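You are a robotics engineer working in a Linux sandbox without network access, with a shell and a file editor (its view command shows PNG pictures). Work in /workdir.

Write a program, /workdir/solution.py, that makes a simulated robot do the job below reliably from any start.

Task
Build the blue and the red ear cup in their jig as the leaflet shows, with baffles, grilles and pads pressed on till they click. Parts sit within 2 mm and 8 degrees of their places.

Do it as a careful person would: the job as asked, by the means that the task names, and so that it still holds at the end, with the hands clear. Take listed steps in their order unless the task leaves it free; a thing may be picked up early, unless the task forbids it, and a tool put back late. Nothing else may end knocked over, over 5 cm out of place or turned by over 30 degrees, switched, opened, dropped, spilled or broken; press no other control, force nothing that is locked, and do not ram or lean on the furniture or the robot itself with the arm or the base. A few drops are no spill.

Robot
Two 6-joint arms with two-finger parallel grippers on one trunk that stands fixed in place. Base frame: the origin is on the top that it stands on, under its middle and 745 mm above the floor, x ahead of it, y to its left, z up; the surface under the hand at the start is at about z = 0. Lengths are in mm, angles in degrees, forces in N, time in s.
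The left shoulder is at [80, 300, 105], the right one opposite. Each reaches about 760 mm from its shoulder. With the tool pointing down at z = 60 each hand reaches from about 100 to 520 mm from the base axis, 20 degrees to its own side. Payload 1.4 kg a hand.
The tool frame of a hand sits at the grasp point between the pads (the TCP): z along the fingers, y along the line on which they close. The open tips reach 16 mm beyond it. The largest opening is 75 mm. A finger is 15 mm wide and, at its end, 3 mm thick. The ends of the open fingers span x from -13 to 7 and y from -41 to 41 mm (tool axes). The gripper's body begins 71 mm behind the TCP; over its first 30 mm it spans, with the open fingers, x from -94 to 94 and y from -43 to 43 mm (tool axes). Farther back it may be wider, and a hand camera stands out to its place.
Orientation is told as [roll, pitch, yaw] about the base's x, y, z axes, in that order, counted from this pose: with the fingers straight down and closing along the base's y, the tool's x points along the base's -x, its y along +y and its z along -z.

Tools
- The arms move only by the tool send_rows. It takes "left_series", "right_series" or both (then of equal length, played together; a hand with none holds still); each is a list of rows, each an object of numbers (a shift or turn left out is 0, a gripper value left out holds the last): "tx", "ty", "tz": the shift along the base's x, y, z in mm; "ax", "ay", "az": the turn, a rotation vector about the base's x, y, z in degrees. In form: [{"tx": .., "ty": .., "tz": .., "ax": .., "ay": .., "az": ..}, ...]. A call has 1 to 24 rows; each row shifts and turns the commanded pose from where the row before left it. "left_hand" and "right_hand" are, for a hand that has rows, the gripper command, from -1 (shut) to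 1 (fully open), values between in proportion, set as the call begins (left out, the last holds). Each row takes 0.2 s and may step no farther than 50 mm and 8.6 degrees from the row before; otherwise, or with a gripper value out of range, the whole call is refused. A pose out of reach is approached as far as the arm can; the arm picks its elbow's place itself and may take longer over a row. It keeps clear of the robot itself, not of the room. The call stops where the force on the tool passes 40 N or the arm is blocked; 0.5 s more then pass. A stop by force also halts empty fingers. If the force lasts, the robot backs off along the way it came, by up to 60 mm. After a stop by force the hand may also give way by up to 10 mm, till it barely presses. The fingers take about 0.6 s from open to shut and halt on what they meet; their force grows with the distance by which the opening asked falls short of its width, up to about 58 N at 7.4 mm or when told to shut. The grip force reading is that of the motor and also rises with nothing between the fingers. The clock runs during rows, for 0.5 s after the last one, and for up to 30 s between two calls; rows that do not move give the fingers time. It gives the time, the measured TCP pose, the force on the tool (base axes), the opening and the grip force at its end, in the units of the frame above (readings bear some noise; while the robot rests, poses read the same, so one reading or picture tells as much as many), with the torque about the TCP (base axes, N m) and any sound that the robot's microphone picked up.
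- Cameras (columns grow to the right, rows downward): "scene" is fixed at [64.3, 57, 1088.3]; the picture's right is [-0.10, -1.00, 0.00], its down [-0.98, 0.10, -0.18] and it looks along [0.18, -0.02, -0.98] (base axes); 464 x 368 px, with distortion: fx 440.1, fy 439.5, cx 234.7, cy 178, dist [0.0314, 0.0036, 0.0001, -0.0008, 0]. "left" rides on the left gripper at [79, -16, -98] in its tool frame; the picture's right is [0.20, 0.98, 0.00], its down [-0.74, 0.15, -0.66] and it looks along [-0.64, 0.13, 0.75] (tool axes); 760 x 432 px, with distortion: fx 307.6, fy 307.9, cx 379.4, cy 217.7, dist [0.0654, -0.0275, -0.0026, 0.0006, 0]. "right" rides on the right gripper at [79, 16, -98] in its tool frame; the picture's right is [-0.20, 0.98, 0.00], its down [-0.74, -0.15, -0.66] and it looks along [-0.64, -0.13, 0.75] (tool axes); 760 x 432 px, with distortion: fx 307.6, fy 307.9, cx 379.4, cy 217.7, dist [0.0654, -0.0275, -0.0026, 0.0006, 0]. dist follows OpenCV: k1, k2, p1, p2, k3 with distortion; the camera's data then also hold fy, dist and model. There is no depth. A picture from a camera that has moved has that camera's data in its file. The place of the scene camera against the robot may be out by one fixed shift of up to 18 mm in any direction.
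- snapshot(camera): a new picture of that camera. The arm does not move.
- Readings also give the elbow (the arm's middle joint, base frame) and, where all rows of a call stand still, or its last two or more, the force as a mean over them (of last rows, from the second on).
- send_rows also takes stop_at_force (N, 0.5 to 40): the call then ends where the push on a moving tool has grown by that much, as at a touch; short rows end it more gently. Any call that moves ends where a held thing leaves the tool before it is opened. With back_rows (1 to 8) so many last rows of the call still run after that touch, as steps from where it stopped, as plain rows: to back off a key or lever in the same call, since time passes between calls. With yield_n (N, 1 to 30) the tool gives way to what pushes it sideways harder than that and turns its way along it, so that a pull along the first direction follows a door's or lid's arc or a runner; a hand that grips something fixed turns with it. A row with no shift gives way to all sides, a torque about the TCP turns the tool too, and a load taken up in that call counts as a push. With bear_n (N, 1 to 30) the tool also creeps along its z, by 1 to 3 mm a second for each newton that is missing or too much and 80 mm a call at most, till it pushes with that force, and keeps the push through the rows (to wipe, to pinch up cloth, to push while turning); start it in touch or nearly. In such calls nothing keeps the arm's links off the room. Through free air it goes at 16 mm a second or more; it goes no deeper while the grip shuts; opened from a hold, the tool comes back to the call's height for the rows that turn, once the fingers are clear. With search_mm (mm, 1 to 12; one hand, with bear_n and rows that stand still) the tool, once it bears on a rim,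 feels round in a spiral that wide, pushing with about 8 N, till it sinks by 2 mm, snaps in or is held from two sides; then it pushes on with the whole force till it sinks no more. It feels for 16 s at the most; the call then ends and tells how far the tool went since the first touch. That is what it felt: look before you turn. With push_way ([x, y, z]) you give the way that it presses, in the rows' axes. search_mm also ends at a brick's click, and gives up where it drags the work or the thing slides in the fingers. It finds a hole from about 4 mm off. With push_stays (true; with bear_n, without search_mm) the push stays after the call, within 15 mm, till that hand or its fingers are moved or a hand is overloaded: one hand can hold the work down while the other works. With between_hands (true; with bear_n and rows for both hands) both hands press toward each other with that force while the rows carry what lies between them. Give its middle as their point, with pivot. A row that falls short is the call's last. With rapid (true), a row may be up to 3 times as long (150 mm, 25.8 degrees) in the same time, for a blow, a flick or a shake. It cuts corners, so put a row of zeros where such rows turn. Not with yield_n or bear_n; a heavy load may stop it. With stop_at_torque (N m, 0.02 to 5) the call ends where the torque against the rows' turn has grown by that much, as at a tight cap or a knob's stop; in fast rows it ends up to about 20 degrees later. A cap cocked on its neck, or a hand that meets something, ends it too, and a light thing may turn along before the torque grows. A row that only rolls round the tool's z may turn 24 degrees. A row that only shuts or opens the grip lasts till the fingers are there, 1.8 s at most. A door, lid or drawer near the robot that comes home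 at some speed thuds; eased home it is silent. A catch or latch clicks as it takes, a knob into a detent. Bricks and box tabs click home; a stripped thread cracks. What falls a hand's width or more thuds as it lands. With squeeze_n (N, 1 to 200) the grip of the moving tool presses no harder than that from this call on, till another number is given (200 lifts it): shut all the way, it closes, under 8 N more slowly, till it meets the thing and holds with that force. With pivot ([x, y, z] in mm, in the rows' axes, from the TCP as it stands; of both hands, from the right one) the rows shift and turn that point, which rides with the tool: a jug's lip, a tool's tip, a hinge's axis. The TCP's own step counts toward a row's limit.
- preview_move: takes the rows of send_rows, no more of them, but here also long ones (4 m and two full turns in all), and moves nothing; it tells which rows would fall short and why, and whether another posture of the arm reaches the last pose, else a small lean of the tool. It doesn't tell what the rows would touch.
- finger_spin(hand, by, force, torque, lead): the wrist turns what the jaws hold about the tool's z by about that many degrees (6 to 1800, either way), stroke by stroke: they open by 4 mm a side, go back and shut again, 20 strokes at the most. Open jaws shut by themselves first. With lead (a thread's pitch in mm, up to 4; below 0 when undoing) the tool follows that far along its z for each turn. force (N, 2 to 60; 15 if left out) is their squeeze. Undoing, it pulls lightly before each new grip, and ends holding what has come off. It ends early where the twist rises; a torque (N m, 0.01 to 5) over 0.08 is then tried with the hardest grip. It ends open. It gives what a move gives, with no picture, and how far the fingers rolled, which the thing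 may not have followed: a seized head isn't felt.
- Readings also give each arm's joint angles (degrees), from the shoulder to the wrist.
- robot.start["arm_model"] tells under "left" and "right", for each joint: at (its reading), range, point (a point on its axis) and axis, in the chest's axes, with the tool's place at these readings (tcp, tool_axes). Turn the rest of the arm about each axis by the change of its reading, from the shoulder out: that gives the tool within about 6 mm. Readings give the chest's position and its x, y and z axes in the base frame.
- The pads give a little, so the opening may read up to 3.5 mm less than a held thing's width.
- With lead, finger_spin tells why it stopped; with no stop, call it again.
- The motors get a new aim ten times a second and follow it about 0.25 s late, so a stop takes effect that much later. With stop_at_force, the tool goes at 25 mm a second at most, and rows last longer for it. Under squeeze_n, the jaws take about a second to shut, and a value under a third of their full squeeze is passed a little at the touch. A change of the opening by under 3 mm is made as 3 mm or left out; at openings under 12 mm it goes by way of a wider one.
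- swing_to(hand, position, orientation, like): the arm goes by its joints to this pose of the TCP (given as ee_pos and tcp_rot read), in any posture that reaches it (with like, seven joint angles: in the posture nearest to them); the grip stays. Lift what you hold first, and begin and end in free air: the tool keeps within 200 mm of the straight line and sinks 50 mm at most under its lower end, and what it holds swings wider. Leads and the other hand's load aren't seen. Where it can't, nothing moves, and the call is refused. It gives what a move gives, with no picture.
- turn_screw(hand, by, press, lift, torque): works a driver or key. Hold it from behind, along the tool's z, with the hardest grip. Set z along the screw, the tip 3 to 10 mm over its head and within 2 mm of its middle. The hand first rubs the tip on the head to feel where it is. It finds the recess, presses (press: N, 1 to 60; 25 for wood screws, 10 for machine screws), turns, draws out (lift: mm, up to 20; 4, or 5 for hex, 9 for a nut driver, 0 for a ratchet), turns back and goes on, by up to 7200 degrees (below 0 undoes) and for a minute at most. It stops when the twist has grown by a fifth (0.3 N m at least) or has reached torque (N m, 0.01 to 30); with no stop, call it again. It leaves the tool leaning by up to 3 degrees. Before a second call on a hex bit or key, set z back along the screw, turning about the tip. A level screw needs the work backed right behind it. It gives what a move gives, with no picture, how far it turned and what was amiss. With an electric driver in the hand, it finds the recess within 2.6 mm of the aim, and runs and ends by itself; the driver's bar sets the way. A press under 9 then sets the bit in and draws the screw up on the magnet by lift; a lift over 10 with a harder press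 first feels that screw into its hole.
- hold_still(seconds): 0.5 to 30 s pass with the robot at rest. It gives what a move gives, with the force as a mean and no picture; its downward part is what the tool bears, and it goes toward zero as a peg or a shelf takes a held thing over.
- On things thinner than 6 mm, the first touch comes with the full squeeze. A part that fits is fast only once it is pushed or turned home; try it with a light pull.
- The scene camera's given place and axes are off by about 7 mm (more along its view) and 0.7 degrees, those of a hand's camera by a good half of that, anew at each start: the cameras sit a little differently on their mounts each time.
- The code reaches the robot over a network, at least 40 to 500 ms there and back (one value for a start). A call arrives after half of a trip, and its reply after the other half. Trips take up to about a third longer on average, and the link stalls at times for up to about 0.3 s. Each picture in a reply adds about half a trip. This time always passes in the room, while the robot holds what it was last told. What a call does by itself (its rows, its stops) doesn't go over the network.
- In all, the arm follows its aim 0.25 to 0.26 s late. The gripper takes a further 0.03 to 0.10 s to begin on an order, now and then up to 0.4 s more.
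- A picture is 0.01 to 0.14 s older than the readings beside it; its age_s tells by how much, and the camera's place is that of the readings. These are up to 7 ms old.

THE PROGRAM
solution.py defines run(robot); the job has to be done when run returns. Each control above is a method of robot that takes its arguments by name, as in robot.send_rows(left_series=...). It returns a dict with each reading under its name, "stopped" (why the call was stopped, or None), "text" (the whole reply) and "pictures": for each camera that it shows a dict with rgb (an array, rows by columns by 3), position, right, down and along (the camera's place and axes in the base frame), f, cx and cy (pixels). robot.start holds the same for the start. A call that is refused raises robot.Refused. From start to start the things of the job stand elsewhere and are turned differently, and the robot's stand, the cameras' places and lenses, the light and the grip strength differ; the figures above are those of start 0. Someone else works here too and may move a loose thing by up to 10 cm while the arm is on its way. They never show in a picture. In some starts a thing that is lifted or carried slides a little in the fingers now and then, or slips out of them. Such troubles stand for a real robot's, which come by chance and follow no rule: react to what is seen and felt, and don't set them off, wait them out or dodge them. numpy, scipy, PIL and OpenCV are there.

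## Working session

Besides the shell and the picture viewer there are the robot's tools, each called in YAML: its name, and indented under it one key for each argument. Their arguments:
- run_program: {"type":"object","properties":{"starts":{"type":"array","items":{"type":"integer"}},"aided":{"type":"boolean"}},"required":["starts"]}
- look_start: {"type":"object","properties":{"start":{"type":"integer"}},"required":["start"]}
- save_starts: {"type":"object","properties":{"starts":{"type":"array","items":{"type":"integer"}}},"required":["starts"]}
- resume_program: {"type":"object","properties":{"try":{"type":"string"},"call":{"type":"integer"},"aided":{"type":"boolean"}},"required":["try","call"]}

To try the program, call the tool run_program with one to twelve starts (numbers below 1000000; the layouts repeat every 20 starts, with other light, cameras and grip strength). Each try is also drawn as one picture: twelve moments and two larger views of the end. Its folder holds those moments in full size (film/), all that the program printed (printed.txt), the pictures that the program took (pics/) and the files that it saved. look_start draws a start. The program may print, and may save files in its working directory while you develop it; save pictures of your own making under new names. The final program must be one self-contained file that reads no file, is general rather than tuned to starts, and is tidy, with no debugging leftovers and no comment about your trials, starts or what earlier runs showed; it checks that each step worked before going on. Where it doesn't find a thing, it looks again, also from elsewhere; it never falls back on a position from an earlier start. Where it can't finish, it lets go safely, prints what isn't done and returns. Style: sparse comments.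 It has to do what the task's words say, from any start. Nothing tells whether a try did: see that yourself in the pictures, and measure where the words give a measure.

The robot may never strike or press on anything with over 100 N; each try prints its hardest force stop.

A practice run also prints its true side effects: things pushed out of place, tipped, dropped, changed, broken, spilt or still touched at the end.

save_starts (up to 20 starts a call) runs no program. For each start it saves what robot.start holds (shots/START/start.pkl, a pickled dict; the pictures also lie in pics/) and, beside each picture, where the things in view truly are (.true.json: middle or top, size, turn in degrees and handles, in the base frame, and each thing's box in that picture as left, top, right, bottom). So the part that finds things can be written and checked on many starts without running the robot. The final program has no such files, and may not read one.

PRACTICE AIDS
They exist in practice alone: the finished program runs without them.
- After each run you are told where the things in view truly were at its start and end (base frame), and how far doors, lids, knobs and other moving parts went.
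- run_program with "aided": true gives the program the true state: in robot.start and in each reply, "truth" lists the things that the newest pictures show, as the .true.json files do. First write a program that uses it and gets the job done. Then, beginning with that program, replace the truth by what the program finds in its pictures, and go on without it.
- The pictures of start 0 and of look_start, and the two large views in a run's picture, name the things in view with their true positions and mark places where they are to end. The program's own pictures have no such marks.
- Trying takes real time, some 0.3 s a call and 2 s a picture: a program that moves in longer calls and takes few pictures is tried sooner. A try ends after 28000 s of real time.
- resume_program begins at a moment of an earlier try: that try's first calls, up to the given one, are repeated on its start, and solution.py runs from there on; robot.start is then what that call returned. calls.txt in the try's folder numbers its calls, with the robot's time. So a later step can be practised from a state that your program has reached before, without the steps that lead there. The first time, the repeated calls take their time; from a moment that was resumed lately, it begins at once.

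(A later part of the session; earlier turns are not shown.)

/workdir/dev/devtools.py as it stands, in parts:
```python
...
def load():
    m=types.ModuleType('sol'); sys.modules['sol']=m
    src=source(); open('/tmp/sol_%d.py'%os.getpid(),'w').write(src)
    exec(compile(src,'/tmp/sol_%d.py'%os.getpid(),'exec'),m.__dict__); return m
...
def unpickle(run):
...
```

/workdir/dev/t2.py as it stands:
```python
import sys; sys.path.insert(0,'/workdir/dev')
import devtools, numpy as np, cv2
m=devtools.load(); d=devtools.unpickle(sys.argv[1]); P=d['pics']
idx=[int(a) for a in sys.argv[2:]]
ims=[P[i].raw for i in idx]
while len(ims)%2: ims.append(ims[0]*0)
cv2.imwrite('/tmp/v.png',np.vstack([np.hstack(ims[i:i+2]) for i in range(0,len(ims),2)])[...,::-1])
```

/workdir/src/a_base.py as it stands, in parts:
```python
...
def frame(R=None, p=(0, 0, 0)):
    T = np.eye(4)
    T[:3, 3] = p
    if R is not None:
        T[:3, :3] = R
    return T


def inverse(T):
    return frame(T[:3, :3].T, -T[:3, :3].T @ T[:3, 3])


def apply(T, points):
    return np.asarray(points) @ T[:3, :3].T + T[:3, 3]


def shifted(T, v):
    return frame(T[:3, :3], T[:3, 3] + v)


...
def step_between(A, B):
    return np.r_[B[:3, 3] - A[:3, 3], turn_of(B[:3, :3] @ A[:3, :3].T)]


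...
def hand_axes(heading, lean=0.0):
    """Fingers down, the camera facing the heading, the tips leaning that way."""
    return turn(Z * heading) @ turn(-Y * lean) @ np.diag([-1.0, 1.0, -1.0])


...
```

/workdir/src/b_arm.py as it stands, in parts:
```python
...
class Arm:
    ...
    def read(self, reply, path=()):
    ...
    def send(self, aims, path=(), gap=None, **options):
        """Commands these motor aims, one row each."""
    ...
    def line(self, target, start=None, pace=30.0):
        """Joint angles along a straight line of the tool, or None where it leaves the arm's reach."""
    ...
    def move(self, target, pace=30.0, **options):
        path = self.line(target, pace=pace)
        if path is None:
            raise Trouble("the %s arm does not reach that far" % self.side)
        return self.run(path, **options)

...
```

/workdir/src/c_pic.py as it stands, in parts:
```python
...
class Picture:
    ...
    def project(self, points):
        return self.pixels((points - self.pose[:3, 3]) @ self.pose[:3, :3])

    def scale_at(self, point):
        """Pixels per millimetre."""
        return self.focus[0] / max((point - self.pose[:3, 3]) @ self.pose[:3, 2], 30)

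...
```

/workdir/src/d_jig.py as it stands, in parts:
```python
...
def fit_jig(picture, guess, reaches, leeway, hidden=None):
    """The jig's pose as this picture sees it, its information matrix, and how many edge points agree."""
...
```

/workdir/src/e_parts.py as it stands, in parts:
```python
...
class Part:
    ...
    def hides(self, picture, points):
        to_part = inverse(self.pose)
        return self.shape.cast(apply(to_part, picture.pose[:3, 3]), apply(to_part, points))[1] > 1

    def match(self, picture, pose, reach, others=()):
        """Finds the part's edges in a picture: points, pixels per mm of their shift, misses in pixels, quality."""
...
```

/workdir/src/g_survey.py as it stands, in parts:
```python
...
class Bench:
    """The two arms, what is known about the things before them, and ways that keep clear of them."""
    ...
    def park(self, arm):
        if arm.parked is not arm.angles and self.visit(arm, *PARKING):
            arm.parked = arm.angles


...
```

```bash
cd /workdir; cat > dev/lg.py <<'E'
"""lg.py RUN [-a] [-k PATTERN] [-f FROM] [-n LINES]: the log after the survey"""
import sys,glob,re,argparse
ap=argparse.ArgumentParser(); ap.add_argument('run'); ap.add_argument('-a',action='store_true'); ap.add_argument('-k'); ap.add_argument('-x'); ap.add_argument('-f',default=r'\] plan'); ap.add_argument('-n',type=int,default=150); ap.add_argument('-w',type=int,default=170); ap.add_argument('-b',type=int,default=0)
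o=ap.parse_args()
L=open(sorted(glob.glob(f'/workdir/runs/*{o.run}'))[-1]+'/log.txt').read().split('\n')
i=next((i for i,l in enumerate(L) if re.search(o.f,l)),0); n=0
for l in L[max(i-o.b,0):]:
    if l.startswith('  pic'): continue
    if o.k:
        if not re.search(o.k,l): continue
    elif not o.a and (re.match(r'    \d+s ',l) and "['" not in l and '["' not in l or re.search(r'\] (go|settle) ',l)): continue
    if o.x and re.search(o.x,l): continue
    l=re.sub(r'np\.(int64|float64)','',l); l=re.sub(r'(\.\d\d)\d+',r'\1',l); l=re.sub(r' +',' ',l).replace('[ ','[').replace(' ]',']'); l=re.sub(r'^\[\d+\] ','',l)
    print(l[:o.w]); n+=1
    if n>=o.n: break
E
rm dev/lg.sh; python3 dev/lg.py start21
```

```text
plan shell blue 1.63 ((345), 4)
 sight shell pic 44 agr 0.96 at [115.5 128.3 12.8] tilt 1.0 moved [1.7 0.3 0.8 -0.1 -1. 0.]
 sight shell pic 45 agr 0.90 at [115.1 128.8 13.1] tilt 0.7 moved [-0.5 0.4 0.3 -0. 0.3 -0.]
miss [-0.5 0.2 0.4 0.8 0.1 -0.6]
gripped shell 56 54.8
 sight shell pic 46 agr 0.81 at [114.7 129.9 34.6] tilt 0.6 moved [-0.2 -0.3 0.2 -0.2 0.2 -0.]
anchor 164 0.79 [-0.31 -1.44 -0.4 -0.16 -0.14 -0.05]
 sight shell pic 47 agr 0.70 at [298.7 -29.1 48.8] tilt 0.3 moved [-0.1 0. 0.1 -0. 0.2 0.]
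anchor 157 0.76 [-0.19 -0.26 -0.23 0. -0.04 -0.04]
 sight shell pic 48 agr 0.72 at [298. -34. 32.9] tilt 0.6 moved [-0.1 0.2 0.1 0.2 0. 0.]
aim [0.5 -0.34 -0.] 12.88 0.6
anchor 146 0.73 [0.17 0.03 0.25 -0.07 -0.04 -0.03]
 sight shell pic 49 agr 0.63 at [296.4 -32.5 26.3] tilt 0.7 moved [-0. 0.1 0.1 0.2 -0. -0.]
aim [-0.47 0.16 0.] 6.28 0.7
anchor 144 0.72 [0.16 -0.17 0.19 -0.04 -0.05 0.01]
 sight shell pic 50 agr 0.62 at [296.5 -32.7 26.3] tilt 0.7 moved [-0.1 0. 0.1 -0. 0.1 0.]
aim [-0.44 -0.01 -0.] 6.35 0.7
anchor 147 0.72 [-0.09 0.35 0.18 0.02 0.04 0.05]
 sight shell pic 51 agr 0.64 at [297. -32.9 26.3] tilt 0.6 moved [0. 0. 0. 0.1 -0. -0.]
aim [0.16 -0.29 0.] 6.27 0.6
dipped [-0.04 0.1 1.68]
dipped [-0.02 0.06 1.48]
anchor 141 0.73 [-0.13 0.03 -0.96 0.09 0.01 -0.09]
 sight shell pic 52 agr 0.68 at [296.5 -32.2 22.] tilt 1.1 moved [0.1 -0.1 -0.1 -0.1 -0.1 0.]
seated [-0.09 -0.13 2.01] 1.1
anchor 159 0.75 [0.23 0.21 1.03 0.04 -0.04 0.09]
 sight shell pic 53 agr 0.69 at [296.5 -32.2 21.4] tilt 0.1 moved [0.1 -0.2 -0.6 -0.9 -0.6 0.]
left [0.05 -0.35 1.4] 0.1
plan shell red 1.55 ((210), 4)
 sight shell pic 54 agr 0.87 at [286.4 -312.1 18.4] tilt 0.7 moved [0.6 0.8 0.4 -0.3 -0.6 0.]
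 sight shell pic 55 agr 0.74 at [286.3 -312.6 18.6] tilt 0.7 moved [-0.1 -0.4 0.1 0. -0. 0.]
miss [0.9 -0.2 0.7 0.4 0.2 -0.2]
gripped shell 56 54.8
 sight shell pic 56 agr 0.74 at [286.1 -312.6 39.2] tilt 0.6 moved [0.5 -0. 0.2 0.1 -0.2 0.]
anchor 163 0.83 [0.95 0.03 0.33 0.07 -0.01 0.08]
 sight shell pic 57 agr 0.66 at [292.7 -134.3 46.4] tilt 0.5 moved [-0.4 -0.2 0.4 -0.2 0.3 0.]
anchor 151 0.77 [-0.49 0.23 -0.36 -0.02 -0.03 0.06]
 sight shell pic 58 agr 0.67 at [297.2 -135.2 29.9] tilt 0.1 moved [-0.3 -0.2 0.3 -0.3 0.2 -0.]
aim [-1.16 -0.7 -0.] 9.94 0.1
anchor 145 0.74 [0.01 0.37 0.28 0.1 -0.1 0.09]
 sight shell pic 59 agr 0.66 at [297.1 -135.5 26.2] tilt 0.9 moved [-0.1 -0. 0.1 -0. 0.1 -0.]
aim [-0.35 -0.36 -0.] 6.24 0.9
anchor 145 0.74 [0.01 -0.07 -0.14 -0.03 -0.03 0.06]
 sight shell pic 60 agr 0.63 at [297. -135.3 26.7] tilt 0.9 moved [-0.1 -0. 0.1 -0. 0.1 0.]
aim [-0.6 -0.18 -0.] 6.67 0.9
anchor 148 0.75 [-0.36 -0.23 0.18 -0.01 0.05 -0.06]
 sight shell pic 61 agr 0.65 at [297.9 -135. 26.5] tilt 0.7 moved [-0. -0. 0. -0.1 0. 0.]
aim [0.37 0.16 -0.] 6.55 0.7
anchor 147 0.76 [0.16 0.35 -0.09 0.04 -0.06 0.04]
 sight shell pic 62 agr 0.64 at [295.7 -136.6 26.9] tilt 1.3 moved [-0. 0. 0. 0.1 0. -0.]
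aim [-1.94 -1.57 -0.] 6.88 1.3
dipped [-1.31 -0.86 1.82]
dipped [-1.24 -0.82 1.82]
anchor 145 0.76 [0.07 0.03 -0.26 0. -0.03 -0.05]
 sight shell pic 63 agr 0.64 at [295.6 -136.4 21.7] tilt 1.7 moved [0.2 0.1 -0. 0.3 -0.4 0.]
seated [-1.02 -0.66 1.71] 1.7
anchor 157 0.77 [0.23 -0.27 0.47 0.06 -0.14 -0.09]
 sight shell pic 64 agr 0.61 at [295.7 -136.4 21.3] tilt 0.6 moved [0.3 0.1 -0.4 0.4 -0.9 0.]
left [-0.74 -0.55 1.34] 0.6
plan lens blue 5.12 ((165), 17)
 sight lens pic 65 agr 0.85 at [507.6 290.2 5.6] tilt 0.1 moved [0.6 -0.8 0.1 -0.1 -0.1 -0.]
 sight lens pic 66 agr 0.70 at [506.9 290.7 6.] tilt 0.1 moved [-0.7 0.4 0.4 0. 0. 0.]
miss [0. -0.1 2.1 0.3 0.4 -0.1]
gripped lens 18 15.9
 sight lens pic 67 agr 0.51 at [507.8 290.3 25.7] tilt 0.5 moved [0.8 -0.3 0.2 -0. -0.1 0.]
anchor 137 0.72 [1.68 0.09 0.95 -0.03 -0.1 0.15]
 sight lens pic 68 agr 0.43 at [291.2 -32.8 56.7] tilt 1.4 moved [0.2 -0.3 0.2 0.5 0.3 -0.]
 sight shell pic 68 agr 0.73 at [296.3 -32.1 21.4] tilt 0.1 moved [-0.2 0.2 -0. 0. -0. 0.]
anchor 40 0.2 [0.58 0.7 -0.39 0.46 0.14 -0.19]
 sight lens pic 69 agr 0.12 at [297.3 -34.1 20.4] tilt 0.3 moved [0.2 -0.2 0.2 -0. -0. 0.]
EXC Traceback (most recent call last):
 File "solution.py", line 26, in run
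 m.put_in(b,mv,colour)
 ~~~~~~~~^^^^^^^^^^^^^
 File "/tmp/sol_3219.py", line 1527, in put_in
 sight_held(bench, arm, look_at_jig(bench, arm))
 ~~~~~~~~~~^^^^^^^^^^^^^^^^^^^^^^^^^^^^^^^^^^^^^
 File "/tmp/sol_3219.py", line 1437, in sight_held
 sight(bench, picture, part, (3, 2, 1, 0.7), [1.5, 1.5, 1, 2, 2, 3])
 ~~~~~^^^^^^^^^^^^^^^^^^^^^^^^^^^^^^^^^^^^^^^^^^^^^^^^^^^^^^^^^^^^^^
 File "/tmp/sol_3219.py", line 1430, in sight
 raise Lost("a %s is not where it was" % part.kind)
sol.Lost: a lens is not where it was
```

```bash
cd /workdir; python3 dev/t2.py 015_start21 62 67 68 69; python3 dev/lg.py start21 -a -f "sight shell pic 61" -n 18; python3 dev/lg.py start21 -a -f "sight lens pic 66" -n 32 | grep -v "^ sight"
```

```text
 sight shell pic 61 agr 0.65 at [297.9 -135. 26.5] tilt 0.7 moved [-0. -0. 0. -0.1 0. 0.]
aim [0.37 0.16 -0.] 6.55 0.7
 229s r n1 tip [299.6 -133.9 26.7] F [-0.6 -0.8 -0.8] gap 54.8 
 230s r n1 tip [299.7 -133.9 26.7] F [0.1 0.1 0.9] gap 54.8 
 231s r n1 tip [297.9 -134.7 26.8] F [-0.3 -0.4 -1.6] gap 54.8 
 232s r n1 tip [299.2 -133.8 26.5] F [0.6 2. -0.2] gap 54.8 
 233s r n1 tip [300. -133.2 26.4] F [1.4 0.2 -0.2] gap 54.8 
 233s r n1 tip [299.9 -133.6 26.3] F [2.1 0.4 -1.4] gap 54.8 
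 234s r n1 tip [299.6 -133.8 26.3] F [2.4 1.8 -0.4] gap 54.8 
 235s r n1 tip [299.6 -133.8 26.3] F [1.9 1.9 -1.4] gap 54.8 
 236s r n1 tip [299.5 -133.9 26.3] F [3.6 0.9 0.3] gap 54.8 
 236s r n1 tip [297.6 -135.2 26.8] F [0.8 1.6 0.5] gap 54.8 
settle right 10 [1.61 1.21 -0.27 0.69 -1.01 0.01]
anchor 147 0.76 [0.16 0.35 -0.09 0.04 -0.06 0.04]
 sight shell pic 62 agr 0.64 at [295.7 -136.6 26.9] tilt 1.3 moved [-0. 0. 0. 0.1 0. -0.]
aim [-1.94 -1.57 -0.] 6.88 1.3
 238s r n1 tip [299.7 -133.8 26.5] F [-0.3 0.1 -1.] gap 54.8 
 238s r n1 tip [299. -134.2 26.5] F [-0.2 -1. -1.4] gap 54.8 
 255s l n3 tip [510.2 289.5 14.] F [-0.6 0.4 2.9] gap 31.9 
 256s l n1 tip [510.3 290.7 12.5] F [-4.6 -0.2 0.7] gap 31.9 
 257s l n1 tip [509.6 290.8 11.2] F [-3.4 -0.2 1.6] gap 31.9 
settle left 2 [-0.47 0.14 -1.05 -0.29 -0.23 0.14]
 258s l n2 tip [508.9 290.8 10.6] F [-3.8 -0.5 1.9] gap 31.9 
 259s l n2 tip [509.2 290.8 10.8] F [-2.9 0.5 1.9] gap 31.9 
 260s l n2 tip [509.2 290.8 10.8] F [-2.6 0.6 1.] gap 31.9 
 261s l n2 tip [509.1 290.8 10.7] F [-2.9 -0.1 0.7] gap 31.9 
miss [0. -0.1 2.1 0.3 0.4 -0.1]
 263s l n7 tip [509. 290.9 10.9] F [1.1 0.4 0.7] gap 15.9 {'squeeze_n': 20, 'left_hand': -1.0} 
gripped lens 18 15.9
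 264s l n5 tip [509. 290.8 29.9] F [4.2 0.4 -2.5] gap 15.9 
 268s l n15 tip [294. -33.5 61.5] F [3.5 -6.8 0.6] gap 15.9 
go left [295. -30. 79.] 39.81 13
anchor 137 0.72 [1.68 0.09 0.95 -0.03 -0.1 0.15]
 270s l n8 tip [298. -34.6 25.] F [-1.1 -0.5 2.8] gap 15.9 
anchor 40 0.2 [0.58 0.7 -0.39 0.46 0.14 -0.19]
EXC Traceback (most recent call last):
 File "solution.py", line 26, in run
 m.put_in(b,mv,colour)
 ~~~~~~~~^^^^^^^^^^^^^
 File "/tmp/sol_3219.py", line 1527, in put_in
 ~~~~~~~~~~^^^^^^^^^^^^^^^^^^^^^^^^^^^^^^^^^^^^^
 File "/tmp/sol_3219.py", line 1437, in sight_held
 ~~~~~^^^^^^^^^^^^^^^^^^^^^^^^^^^^^^^^^^^^^^^^^^^^^^^^^^^^^^^^^^^^^^
```

View /tmp/v.png

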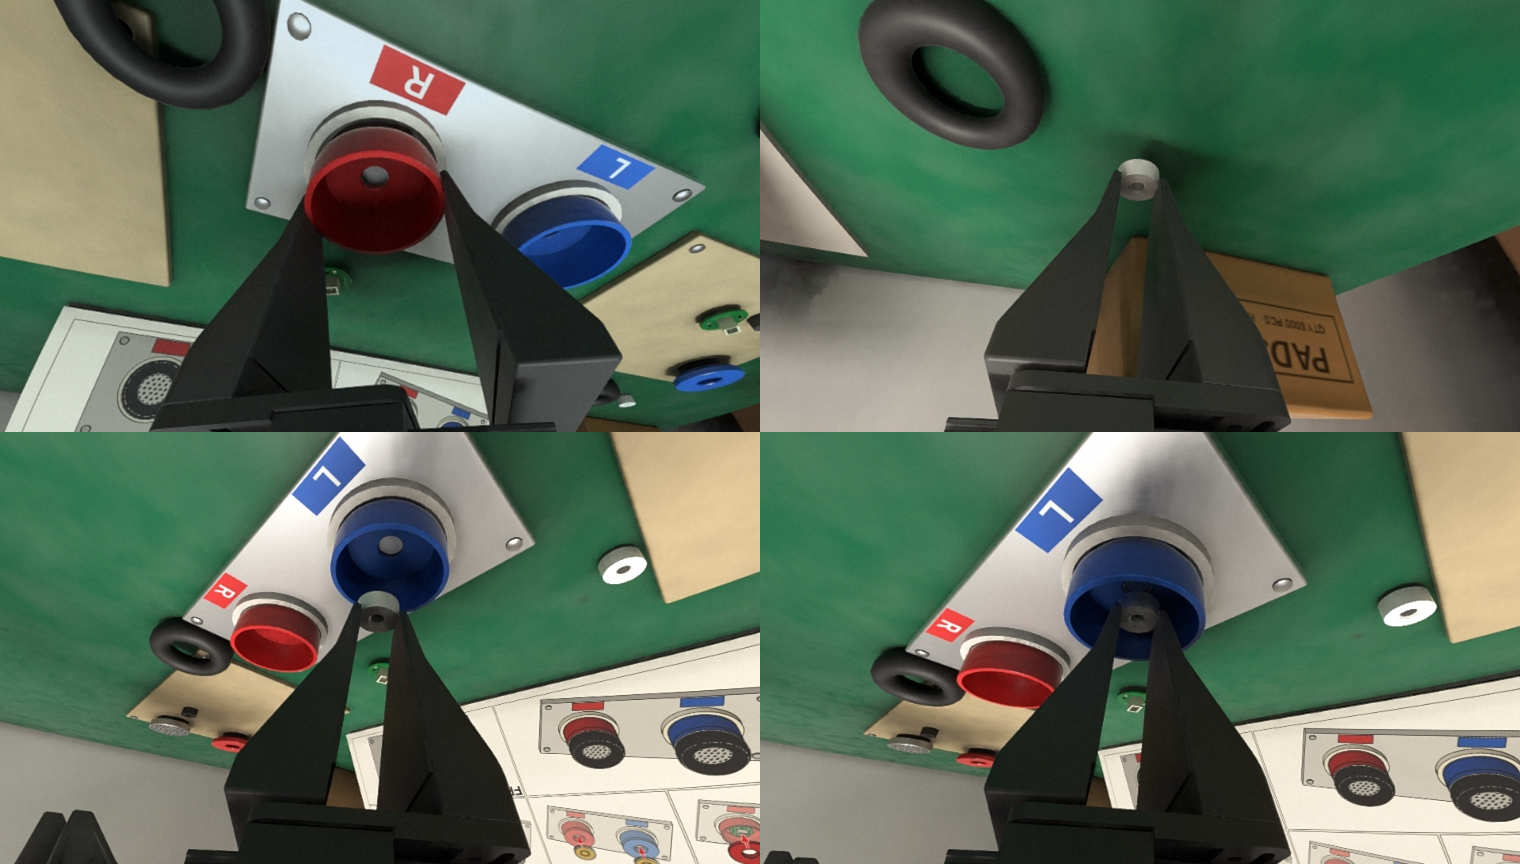

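```bash
cd /workdir; cat > /tmp/a.py <<'E'
import sys; sys.path.insert(0,'/workdir/dev')
import devtools as D, numpy as np, cv2
np.set_printoptions(precision=2,suppress=True,linewidth=200)
m=D.load(); d=D.unpickle('015_start21'); b=d['bench']; P=d['pics']
shells=[p for p in b.parts if p.kind=='shell']
for i in (47,53,57,58,64,68,69):
    p=P[i]; hid=lambda pts:np.any([s.hides(p,pts) for s in shells],0)
    J,info,c,sh=m.fit_jig(p,b.jig,(14,10,7,4,2,2),[5,5,5,2,2,2],hid)
    print(i,'jig',c,round(sh,2),m.step_between(b.jig,J),np.sqrt(np.diag(np.linalg.inv(info))))
    for s in shells:
        if i<64 and s.colour=='red' or i<53: continue
        q=m.Part('shell',s.colour,J@m.inverse(b.jig)@s.pose).fit([p],(2,1,.7,.7),[3,3,3,.1,.1,1],slack=.01)
        print('    ',s.colour,round(q.agreement,2),(m.inverse(J)@q.pose)[:3,3],q.doubt[:3],'range %.0f'%(307/p.scale_at(q.middle)))
p=P[69]; im=cv2.resize(p.raw,None,fx=3,fy=3,interpolation=cv2.INTER_CUBIC)
for T,c in((b.jig,(255,0,255)),(J,(255,255,0))):
    for q in p.project(m.apply(T,m.JIG_EDGES[0])): cv2.circle(im,tuple(np.int32((q+.5)*3-.5)),1,c,-1)
cv2.imwrite('/tmp/v.png',im[:800,350:1750,::-1])
E
python3 /tmp/a.py
```

```text
47 jig 148 0.71 [-0.01 -0.01  0.   -0.05 -0.04 -0.03] [0.1  0.13 0.27 0.19 0.29 0.09]
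53 jig 155 0.76 [-0.01  0.01  0.08 -0.    0.04  0.01] [0.1  0.12 0.25 0.18 0.25 0.09]
     blue 0.69 [ 0.07 51.63  1.31] [0.17 0.17 0.34] range 144
57 jig 157 0.77 [ 0.04  0.04 -0.06  0.03 -0.07  0.  ] [0.13 0.12 0.24 0.19 0.37 0.09]
     blue 0.79 [ 0.39 50.28  0.88] [0.36 0.88 0.72] range 181
58 jig 146 0.74 [ 0.02  0.05 -0.05  0.03 -0.05  0.01] [0.12 0.12 0.22 0.17 0.34 0.09]
     blue 0.78 [ 0.54 50.39  0.68] [0.37 0.97 0.66] range 167
64 jig 156 0.76 [ 0.01 -0.01  0.    0.01 -0.03  0.  ] [0.11 0.11 0.21 0.18 0.27 0.09]
     blue 0.8 [ 0.74 50.8   0.39] [0.37 1.02 0.79] range 175
     red 0.62 [ -0.71 -52.53   1.31] [0.23 0.13 0.35] range 146
68 jig 157 0.78 [-0.07  0.04  0.07  0.08  0.01  0.06] [0.15 0.17 0.25 0.2  0.29 0.12]
     blue 0.76 [ 0.19 51.63  0.77] [0.23 0.23 0.44] range 153
     red 0.73 [ -0.43 -51.69   0.55] [0.33 0.9  0.58] range 214
69 jig 152 0.75 [-2.05 -0.54 -1.93  0.05  0.01 -0.25] [0.12 0.16 0.18 0.15 0.26 0.1 ]
     blue 0.67 [ 0.54 51.16  0.11] [0.23 0.26 0.32] range 130
     red 0.57 [ -0.08 -52.79  -0.04] [0.39 1.52 0.67] range 192
```

View /tmp/v.png

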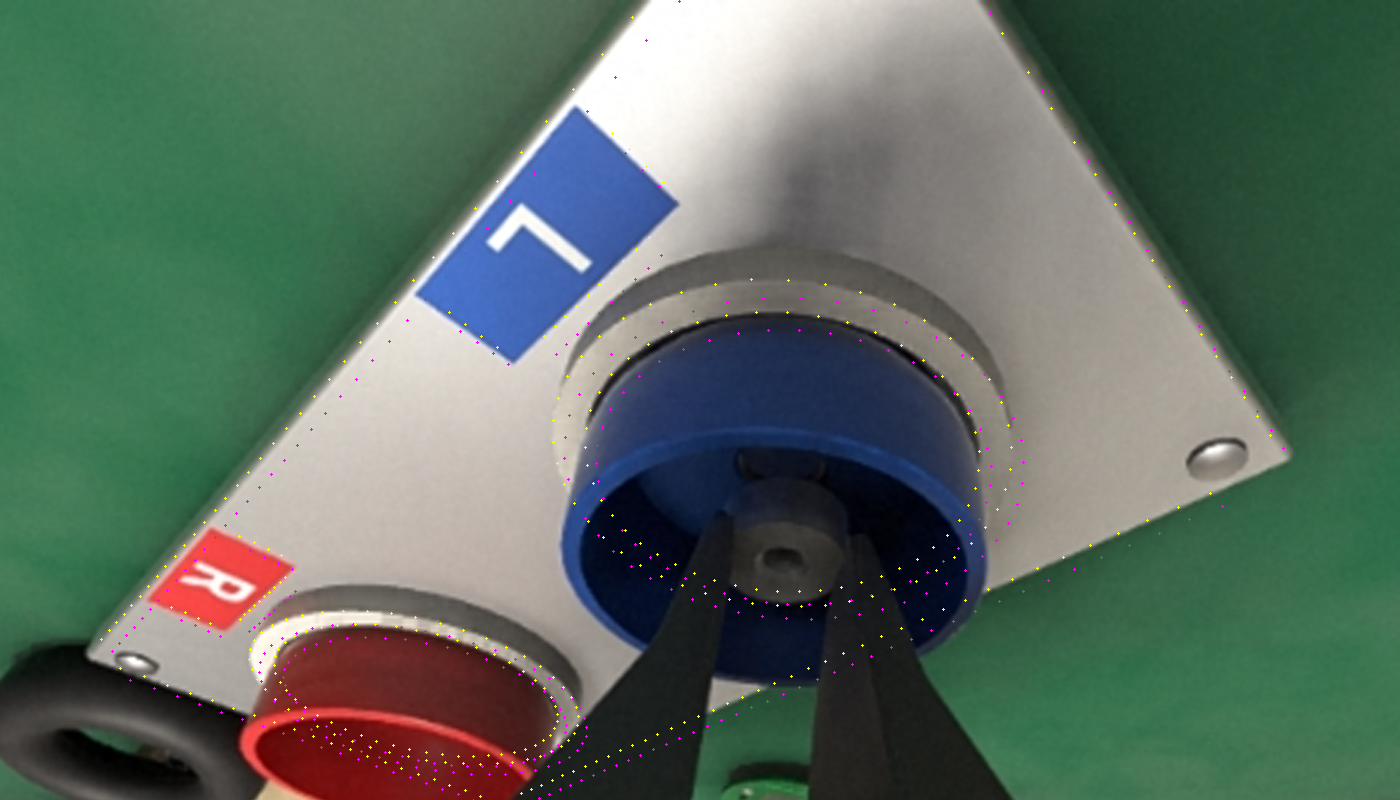

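```bash
cd /workdir; cat > /tmp/j.py <<'E'
import sys; sys.path.insert(0,'/workdir/dev')
import devtools as D, numpy as np
np.set_printoptions(precision=2,suppress=True,linewidth=200,sign=' ',floatmode='fixed')
m=D.load(); d=D.unpickle('015_start21'); last={}
for side,aim,before,ang,F,M,t in d['sends']:
    if 212<t<239 or 255<t<262: print('%.0f'%t,side[0],'drift',(before-last.get(side,before))[1:5],'ask',(aim-before)[1:5],'move',(ang-before)[1:5],'lead',(aim-ang)[1:5])
    last[side]=ang
print(d['bench'].arms[0].lead)
E
python3 /tmp/j.py
```

```text
212 r drift [-0.06  0.01  0.07  0.03] ask [ 13.23 -17.04   4.62  -1.13] move [ 12.68 -16.12   3.93  -0.99] lead [ 0.55 -0.92  0.69 -0.13]
214 r drift [ 0.06 -0.00 -0.02 -0.02] ask [ 1.30  3.58 -5.38  0.78] move [ 0.87  2.78 -4.51  0.25] lead [ 0.43  0.80 -0.87  0.53]
215 r drift [ 0.03  0.06 -0.13 -0.04] ask [ 1.02 -0.08 -0.95  0.18] move [ 0.57 -0.08 -0.05 -0.03] lead [ 0.45 -0.00 -0.90  0.21]
216 r drift [ 0.00  0.00  0.00  0.00] ask [-0.34 -0.08 -0.94  0.18] move [-0.07  0.02 -0.24 -0.02] lead [-0.28 -0.10 -0.71  0.20]
216 r drift [ 0.00  0.00  0.00  0.00] ask [ 0.72 -0.08 -0.01  0.18] move [ 0.06 -0.05  0.06  0.01] lead [ 0.66 -0.04 -0.08  0.17]
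217 r drift [ 0.00  0.00  0.00  0.00] ask [ 0.87 -0.08 -0.01  0.18] move [ 0.21 -0.05  0.04  0.01] lead [ 0.66 -0.04 -0.05  0.17]
218 r drift [ 0.00  0.00  0.00  0.00] ask [-0.27 -0.08  0.91  0.18] move [-0.04  0.06 -0.00 -0.00] lead [-0.22 -0.14  0.91  0.18]
219 r drift [ 0.00  0.00  0.00  0.00] ask [-0.27 -0.08  1.05  0.18] move [-0.02  0.03  0.17  0.02] lead [-0.25 -0.11  0.87  0.16]
220 r drift [ 0.04 -0.01  0.00 -0.08] ask [-1.34 -0.08  0.04  0.18] move [-0.11  0.06  0.04 -0.03] lead [-1.24 -0.14  0.00  0.20]
221 r drift [ 0.00  0.00  0.00  0.00] ask [-0.29 -0.08 -1.12  0.18] move [ 0.03 -0.07 -0.47 -0.03] lead [-0.32 -0.01 -0.65  0.21]
221 r drift [ 0.00  0.00  0.00  0.00] ask [-0.29 -0.08  1.16  0.18] move [ 0.01  0.05  0.24  0.12] lead [-0.30 -0.14  0.92  0.06]
222 r drift [ 0.00  0.00  0.00  0.00] ask [-0.29 -0.08  0.09  0.18] move [ 0.07 -0.08  0.20 -0.08] lead [-0.36 -0.00 -0.12  0.26]
223 r drift [ 0.00  0.00  0.00  0.00] ask [-1.35 -0.08  0.09  0.18] move [-0.08  0.06 -0.08  0.09] lead [-1.27 -0.14  0.17  0.09]
224 r drift [ 0.00  0.00  0.00  0.00] ask [-1.31 -0.08  0.09  0.18] move [-0.00 -0.02  0.03 -0.00] lead [-1.31 -0.06  0.06  0.18]
224 r drift [ 0.00  0.00  0.00  0.00] ask [-1.53 -0.08  0.09  0.18] move [-0.26 -0.00 -0.03 -0.12] lead [-1.27 -0.08  0.12  0.30]
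225 r drift [ 0.00  0.00  0.00  0.00] ask [-0.33 -0.08  0.09  0.18] move [ 0.07 -0.09  0.12 -0.00] lead [-0.40  0.01 -0.03  0.18]
226 r drift [ 0.00  0.00  0.00  0.00] ask [ 0.68 -0.08  0.09  0.18] move [ 0.12  0.07  0.01  0.12] lead [ 0.56 -0.15  0.07  0.06]
227 r drift [ 0.16 -0.03 -0.05 -0.04] ask [-0.33 -0.08 -0.92  0.18] move [-0.16  0.07 -0.07  0.04] lead [-0.17 -0.16 -0.85  0.14]
228 r drift [ 0.00  0.00  0.00  0.00] ask [-0.33 -0.08 -0.93  0.18] move [ 0.03 -0.00 -0.12 -0.01] lead [-0.36 -0.08 -0.81  0.19]
228 r drift [ 0.00  0.00  0.00  0.00] ask [-0.33 -0.08  0.05  0.18] move [-0.03  0.02 -0.09 -0.01] lead [-0.31 -0.10  0.14  0.19]
229 r drift [ 0.07 -0.03  0.00 -0.06] ask [-0.33 -0.08  0.05  0.18] move [-0.01 -0.03  0.09  0.07] lead [-0.33 -0.05 -0.04  0.11]
230 r drift [ 0.00  0.00  0.00  0.00] ask [ 0.71 -0.08  0.05  0.18] move [ 0.00  0.02 -0.02  0.00] lead [ 0.70 -0.10  0.07  0.18]
231 r drift [ 0.00  0.00  0.00  0.00] ask [-0.31 -0.08  1.09  0.18] move [ 0.06 -0.00  0.53  0.04] lead [-0.37 -0.08  0.56  0.13]
232 r drift [ 0.00  0.00  0.00  0.00] ask [-0.31 -0.08 -1.25  0.18] move [-0.08  0.03 -0.53 -0.14] lead [-0.23 -0.12 -0.72  0.31]
233 r drift [ 0.00  0.00  0.00  0.00] ask [-0.31 -0.08 -0.02  0.18] move [ 0.02  0.01 -0.25  0.09] lead [-0.33 -0.10  0.23  0.09]
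233 r drift [ 0.00  0.00  0.00  0.00] ask [-0.31 -0.08  1.15  0.18] move [-0.02  0.02  0.12 -0.01] lead [-0.29 -0.10  1.03  0.19]
234 r drift [ 0.00  0.00  0.00  0.00] ask [-0.31 -0.08  1.12  0.18] move [-0.04  0.04  0.10  0.01] lead [-0.27 -0.13  1.01  0.17]
235 r drift [ 0.00  0.00  0.00  0.00] ask [-0.31 -0.08  1.00  0.18] move [ 0.00  0.00  0.00  0.00] lead [-0.31 -0.08  1.00  0.18]
236 r drift [ 0.00  0.00  0.00  0.00] ask [-0.31 -0.08  1.10  0.18] move [-0.02  0.03 -0.00  0.00] lead [-0.28 -0.11  1.10  0.18]
236 r drift [ 0.00  0.00  0.00  0.00] ask [-0.31 -0.08  1.21  0.18] move [ 0.07 -0.09  0.60  0.05] lead [-0.38  0.01  0.61  0.13]
238 r drift [ 0.05 -0.01  0.01 -0.06] ask [-0.31 -0.08 -1.41  0.18] move [-0.08  0.05 -0.80  0.01] lead [-0.23 -0.13 -0.61  0.17]
238 r drift [ 0.00  0.00  0.00  0.00] ask [-0.31 -0.08  1.10  0.18] move [-0.03  0.04  0.29  0.02] lead [-0.28 -0.12  0.81  0.16]
255 l drift [ 0.04 -0.11  0.02  0.09] ask [ 1.60  2.72 -2.94  0.04] move [ 0.79  1.50 -1.64 -0.04] lead [ 0.81  1.22 -1.30  0.08]
256 l drift [ 0.00  0.00  0.00  0.00] ask [ 1.34  0.13 -0.32  0.88] move [ 0.14  0.13 -0.22  0.40] lead [ 1.20  0.00 -0.11  0.48]
257 l drift [ 0.00  0.00  0.00  0.00] ask [ 1.35  0.13  0.63  0.01] move [ 0.16 -0.01  0.15  0.04] lead [ 1.19  0.14  0.48 -0.02]
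258 l drift [ 0.00  0.00  0.00  0.00] ask [ 1.40  0.14  0.48 -0.02] move [ 0.07 -0.05  0.16 -0.02] lead [ 1.33  0.19  0.32  0.00]
259 l drift [ 0.00  0.00  0.00  0.00] ask [ 1.34  0.19  0.32  0.00] move [-0.01  0.03 -0.02  0.00] lead [ 1.35  0.16  0.33 -0.00]
260 l drift [ 0.00  0.00  0.00  0.00] ask [ 1.36  0.16  0.33 -0.00] move [ 0.01  0.01 -0.01  0.00] lead [ 1.35  0.15  0.35 -0.00]
261 l drift [ 0.00  0.00  0.00  0.00] ask [ 1.36  0.15  0.35 -0.00] move [ 0.01 -0.00 -0.00  0.00] lead [ 1.34  0.15  0.35 -0.00]
[[-0.53 -1.37 -0.56 -0.97 -0.38 -0.51]
 [-0.01  0.95  1.08  0.17  0.33  0.58]]
```

```bash
cd /workdir; cp solution.py /tmp/sol_build.py; cat > solution.py <<'E'
import sys; sys.path.insert(0,'/workdir/dev')
import devtools, traceback, numpy as np, pickle
def run(robot):
    m=devtools.load(); b=m.Bench(robot); rng=np.random.default_rng(0); out=[]
    for a in b.arms: a.move(m.shifted(a.pose,[-130,0,35]))
    for a in b.arms:
        a.move(m.frame(m.hand_axes(-30*a.sign,5),(290,160*a.sign,110)),rest=3)
        for i in range(260):
            mode=i%4; way=rng.choice([-1,1],6); mid=a.angles+m.FRICTION.mean(0); half=(m.FRICTION[1]-m.FRICTION[0])/2
            amp=way*(half+rng.uniform(*[(-.2,.6),(0,2.4),(-.1,1.2),(-.2,.6)][mode],6))
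            amp[[0,2] if i%8<4 else [1,3]]=0
            before=a.angles
            r=a.send([[mid+amp,mid+amp,mid+amp,mid+amp,mid],[mid+amp,mid],[mid+amp,mid+amp,mid],[mid+amp]][mode])
            if mode==3: r=a.send([a.angles+m.FRICTION.mean(0)])
            s=a.side
            out.append((s,mode,amp,before,a.angles,r[s+'_joint angles'],r[s+'_ee_pos'],r[s+'_tcp_rot']))
            if i%20==0: a.move(m.frame(m.hand_axes(-30*a.sign,5),(290+rng.uniform(-20,20),160*a.sign,110)),rest=1); a.send([a.angles+m.FRICTION.mean(0)])
        for i in range(12):
            r=a.send([a.aim]); p=robot.snapshot(camera=s)['pictures'][s] if i<5 else None
            out.append((s,9,None,None,a.angles,r[s+'_joint angles'],r[s+'_ee_pos'],r[s+'_tcp_rot'],p and (p['position'],p['along'])))
        b.park(a)
    pickle.dump(out,open('steps.pkl','wb'))
E
```

```text
(no output)
```

run_program:
  starts: [21]

```text
start 21: the program ran to its end; ended at 766 s after 744 calls; force stops 0; side effects: none; picture: runs/016_start21/film.png
truly, at the start (base frame, mm): cup shell middle [114.0, 128.0, 12.0], turned -61.0 degrees; lamp lens middle [507.0, 291.0, 5.0], turned -159.0 degrees; round lamp board middle [325.0, 165.0, 13.0], turned -112.0 degrees; speaker driver middle [201.0, 23.0, 6.0], turned 61.0 degrees; cup shell middle [286.0, -313.0, 18.0], turned 144.0 degrees; lamp lens middle [390.0, 46.0, 5.0], turned -127.0 degrees; round lamp board middle [395.0, -130.0, 7.0], turned -64.0 degrees; speaker driver middle [500.0, -406.0, 6.0], turned 22.0 degrees; baffle ring middle [399.0, 260.0, 18.0], turned -90.0 degrees; speaker grille middle [317.0, 265.0, 16.0], turned -90.0 degrees; ear pad middle [496.0, 220.0, 8.0], turned 117.0 degrees; baffle ring middle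 [399.0, -430.0, 18.0], turned -90.0 degrees; speaker grille middle [317.0, -435.0, 16.0], turned -90.0 degrees; ear pad middle [266.0, -219.0, 12.0], turned -58.0 degrees; leaflet middle [600.0, -89.0, 133.0], turned -93.0 degrees; small pad carton middle [657.0, 395.0, 50.0], turned -92.0 degrees
truly, at the end (base frame, mm): cup shell middle [114.0, 128.0, 12.0], turned -61.0 degrees; lamp lens middle [507.0, 291.0, 5.0], turned -159.0 degrees; round lamp board middle [325.0, 165.0, 13.0], turned -112.0 degrees; speaker driver middle [201.0, 23.0, 6.0], turned 61.0 degrees; cup shell middle [286.0, -313.0, 18.0], turned 144.0 degrees; lamp lens middle [390.0, 46.0, 5.0], turned -127.0 degrees; round lamp board middle [395.0, -130.0, 7.0], turned -64.0 degrees; speaker driver middle [500.0, -406.0, 6.0], turned 22.0 degrees; baffle ring middle [399.0, 260.0, 18.0], turned -90.0 degrees; speaker grille middle [317.0, 265.0, 16.0], turned -90.0 degrees; ear pad middle [496.0, 220.0, 8.0], turned 117.0 degrees; baffle ring middle [399.0, -430.0, 18.0], turned -90.0 degrees; speaker grille middle [317.0, -435.0, 16.0], turned -90.0 degrees; ear pad middle [266.0, -219.0, 12.0], turned -58.0 degrees; small pad carton middle [657.0, 395.0, 50.0], turned -92.0 degrees; leaflet middle [600.0, -89.0, 133.0], turned -93.0 degrees
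```

```bash
cd /workdir; cat > /tmp/st.py <<'E'
import sys; sys.path.insert(0,'/workdir/dev')
import devtools as D, numpy as np, pickle, cv2, glob
np.set_printoptions(precision=3,suppress=True,linewidth=200)
m=D.load(); out=pickle.load(open(sorted(glob.glob('runs/*start21'))[-1]+'/steps.pkl','rb'))
for o in [o for o in out if o[1]==9][:7]: print(o[4],*o[5:])
half=(m.FRICTION[1]-m.FRICTION[0])/2
im=np.full((4*260,6*260,3),255,np.uint8)
for o in out:
    if o[1]==9: continue
    for j in range(6):
        a=o[2][j]
        if a==0: continue
        x=(abs(a)-half[j]+.25)/[.9,2.7,1.5,.9][o[1]]*250; y=(o[4]-o[3])[j]*np.sign(a)
        cv2.circle(im,(int(j*260+x),int(o[1]*260+220-y*160)),2,[(255,0,0),(0,0,255),(0,160,0),(0,160,255)][(a>0)+2*(o[0]=='left')],-1)
for k in range(4):
    for y in(0,.5,1): cv2.line(im,(0,int(k*260+220-y*160)),(1560,int(k*260+220-y*160)),(200,200,200) if y else (0,0,0))
for j in range(6): cv2.line(im,(j*260,0),(j*260,1040),(0,0,0))
cv2.imwrite('/tmp/v.png',im)
E
python3 /tmp/st.py
```

```text
[30.384  6.828 97.042 68.707 89.931  1.769] [30.4, 6.8, 0.0, 97.1, 68.7, 89.9, 1.8] [310.3, 151.5, 122.6] [-0.3, -7.4, -28.6] (array([222.9, 181.4, 210.1]), array([ 0.707, -0.239, -0.666]))
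[30.375  6.844 97.024 68.706 89.93   1.761] [30.4, 6.8, 0.0, 97.1, 68.7, 89.9, 1.8] [310.4, 151.5, 122.6] [-0.3, -7.4, -28.6] (array([222.9, 181.4, 210.1]), array([ 0.707, -0.239, -0.666]))
[30.375  6.84  97.006 68.725 89.93   1.761] [30.4, 6.8, 0.0, 97.1, 68.7, 89.9, 1.8] [310.4, 151.5, 122.7] [-0.3, -7.4, -28.6] (array([222.9, 181.4, 210.1]), array([ 0.707, -0.239, -0.666]))
[30.376  6.769 97.081 68.643 89.933  1.762] [30.4, 6.8, 0.0, 97.1, 68.7, 89.9, 1.8] [310.4, 151.5, 122.7] [-0.3, -7.5, -28.6] (array([222.9, 181.4, 210.1]), array([ 0.707, -0.239, -0.666]))
[30.376  6.769 97.081 68.643 89.933  1.762] [30.4, 6.8, 0.0, 97.1, 68.7, 89.9, 1.8] [310.4, 151.5, 122.7] [-0.3, -7.5, -28.6] (array([222.9, 181.4, 210.2]), array([ 0.707, -0.239, -0.666]))
[30.376  6.769 97.081 68.643 89.933  1.762] [30.4, 6.8, 0.0, 97.1, 68.7, 89.9, 1.8] [310.4, 151.5, 122.7] [-0.3, -7.5, -28.6] None
[30.391  6.778 97.071 68.642 89.934  1.776] [30.4, 6.8, 0.0, 97.1, 68.7, 89.9, 1.8] [310.4, 151.4, 122.7] [-0.3, -7.5, -28.6] None
```

View /tmp/v.png

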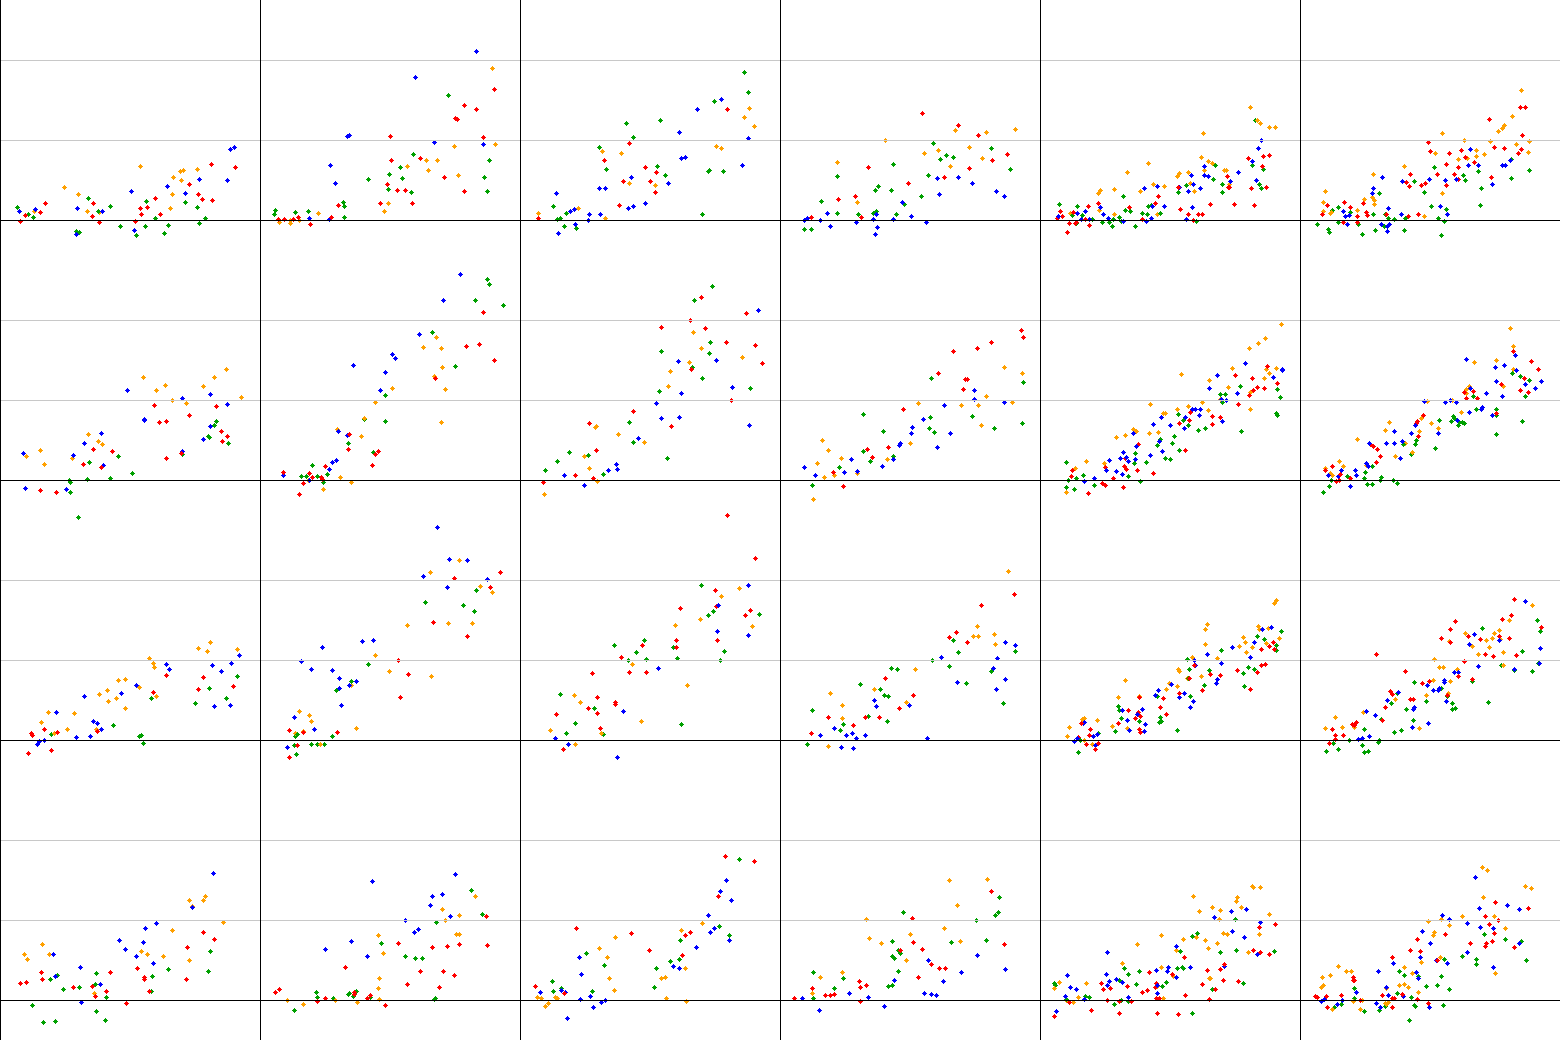

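```bash
cd /workdir; cat >> /tmp/st.py <<'E'
for mode in (1,2):
  for j in range(6):
    D_=np.array([(abs(o[2][j])-half[j],(o[4]-o[3])[j]*np.sign(o[2][j])) for o in out if o[1]==mode and o[2][j]!=0]); D_=D_[D_[:,0]>.3]
    k=np.polyfit(*D_.T,1); print(mode,j,'slope %.2f thr %.2f sd %.2f'%(k[0],-k[1]/k[0],(np.polyval(k,D_[:,0])-D_[:,1]).std()))
print('idle',[np.std([(o[4]-o[3])[j] for o in out if o[1]==1 and o[2][j]==0]).round(3) for j in range(4)])
E
python3 /tmp/st.py | tail -13
```

```text
1 0 slope 0.23 thr 0.15 sd 0.16
1 1 slope 0.56 thr 0.30 sd 0.18
1 2 slope 0.45 thr 0.18 sd 0.22
1 3 slope 0.32 thr 0.19 sd 0.14
1 4 slope 0.34 thr 0.27 sd 0.11
1 5 slope 0.33 thr 0.15 sd 0.11
2 0 slope 0.33 thr -0.22 sd 0.13
2 1 slope 0.79 thr -0.17 sd 0.21
2 2 slope 0.71 thr -0.13 sd 0.20
2 3 slope 0.48 thr -0.18 sd 0.17
2 4 slope 0.59 thr 0.06 sd 0.11
2 5 slope 0.58 thr -0.04 sd 0.14
idle [np.float64(0.067), np.float64(0.043), np.float64(0.052), np.float64(0.055)]
```

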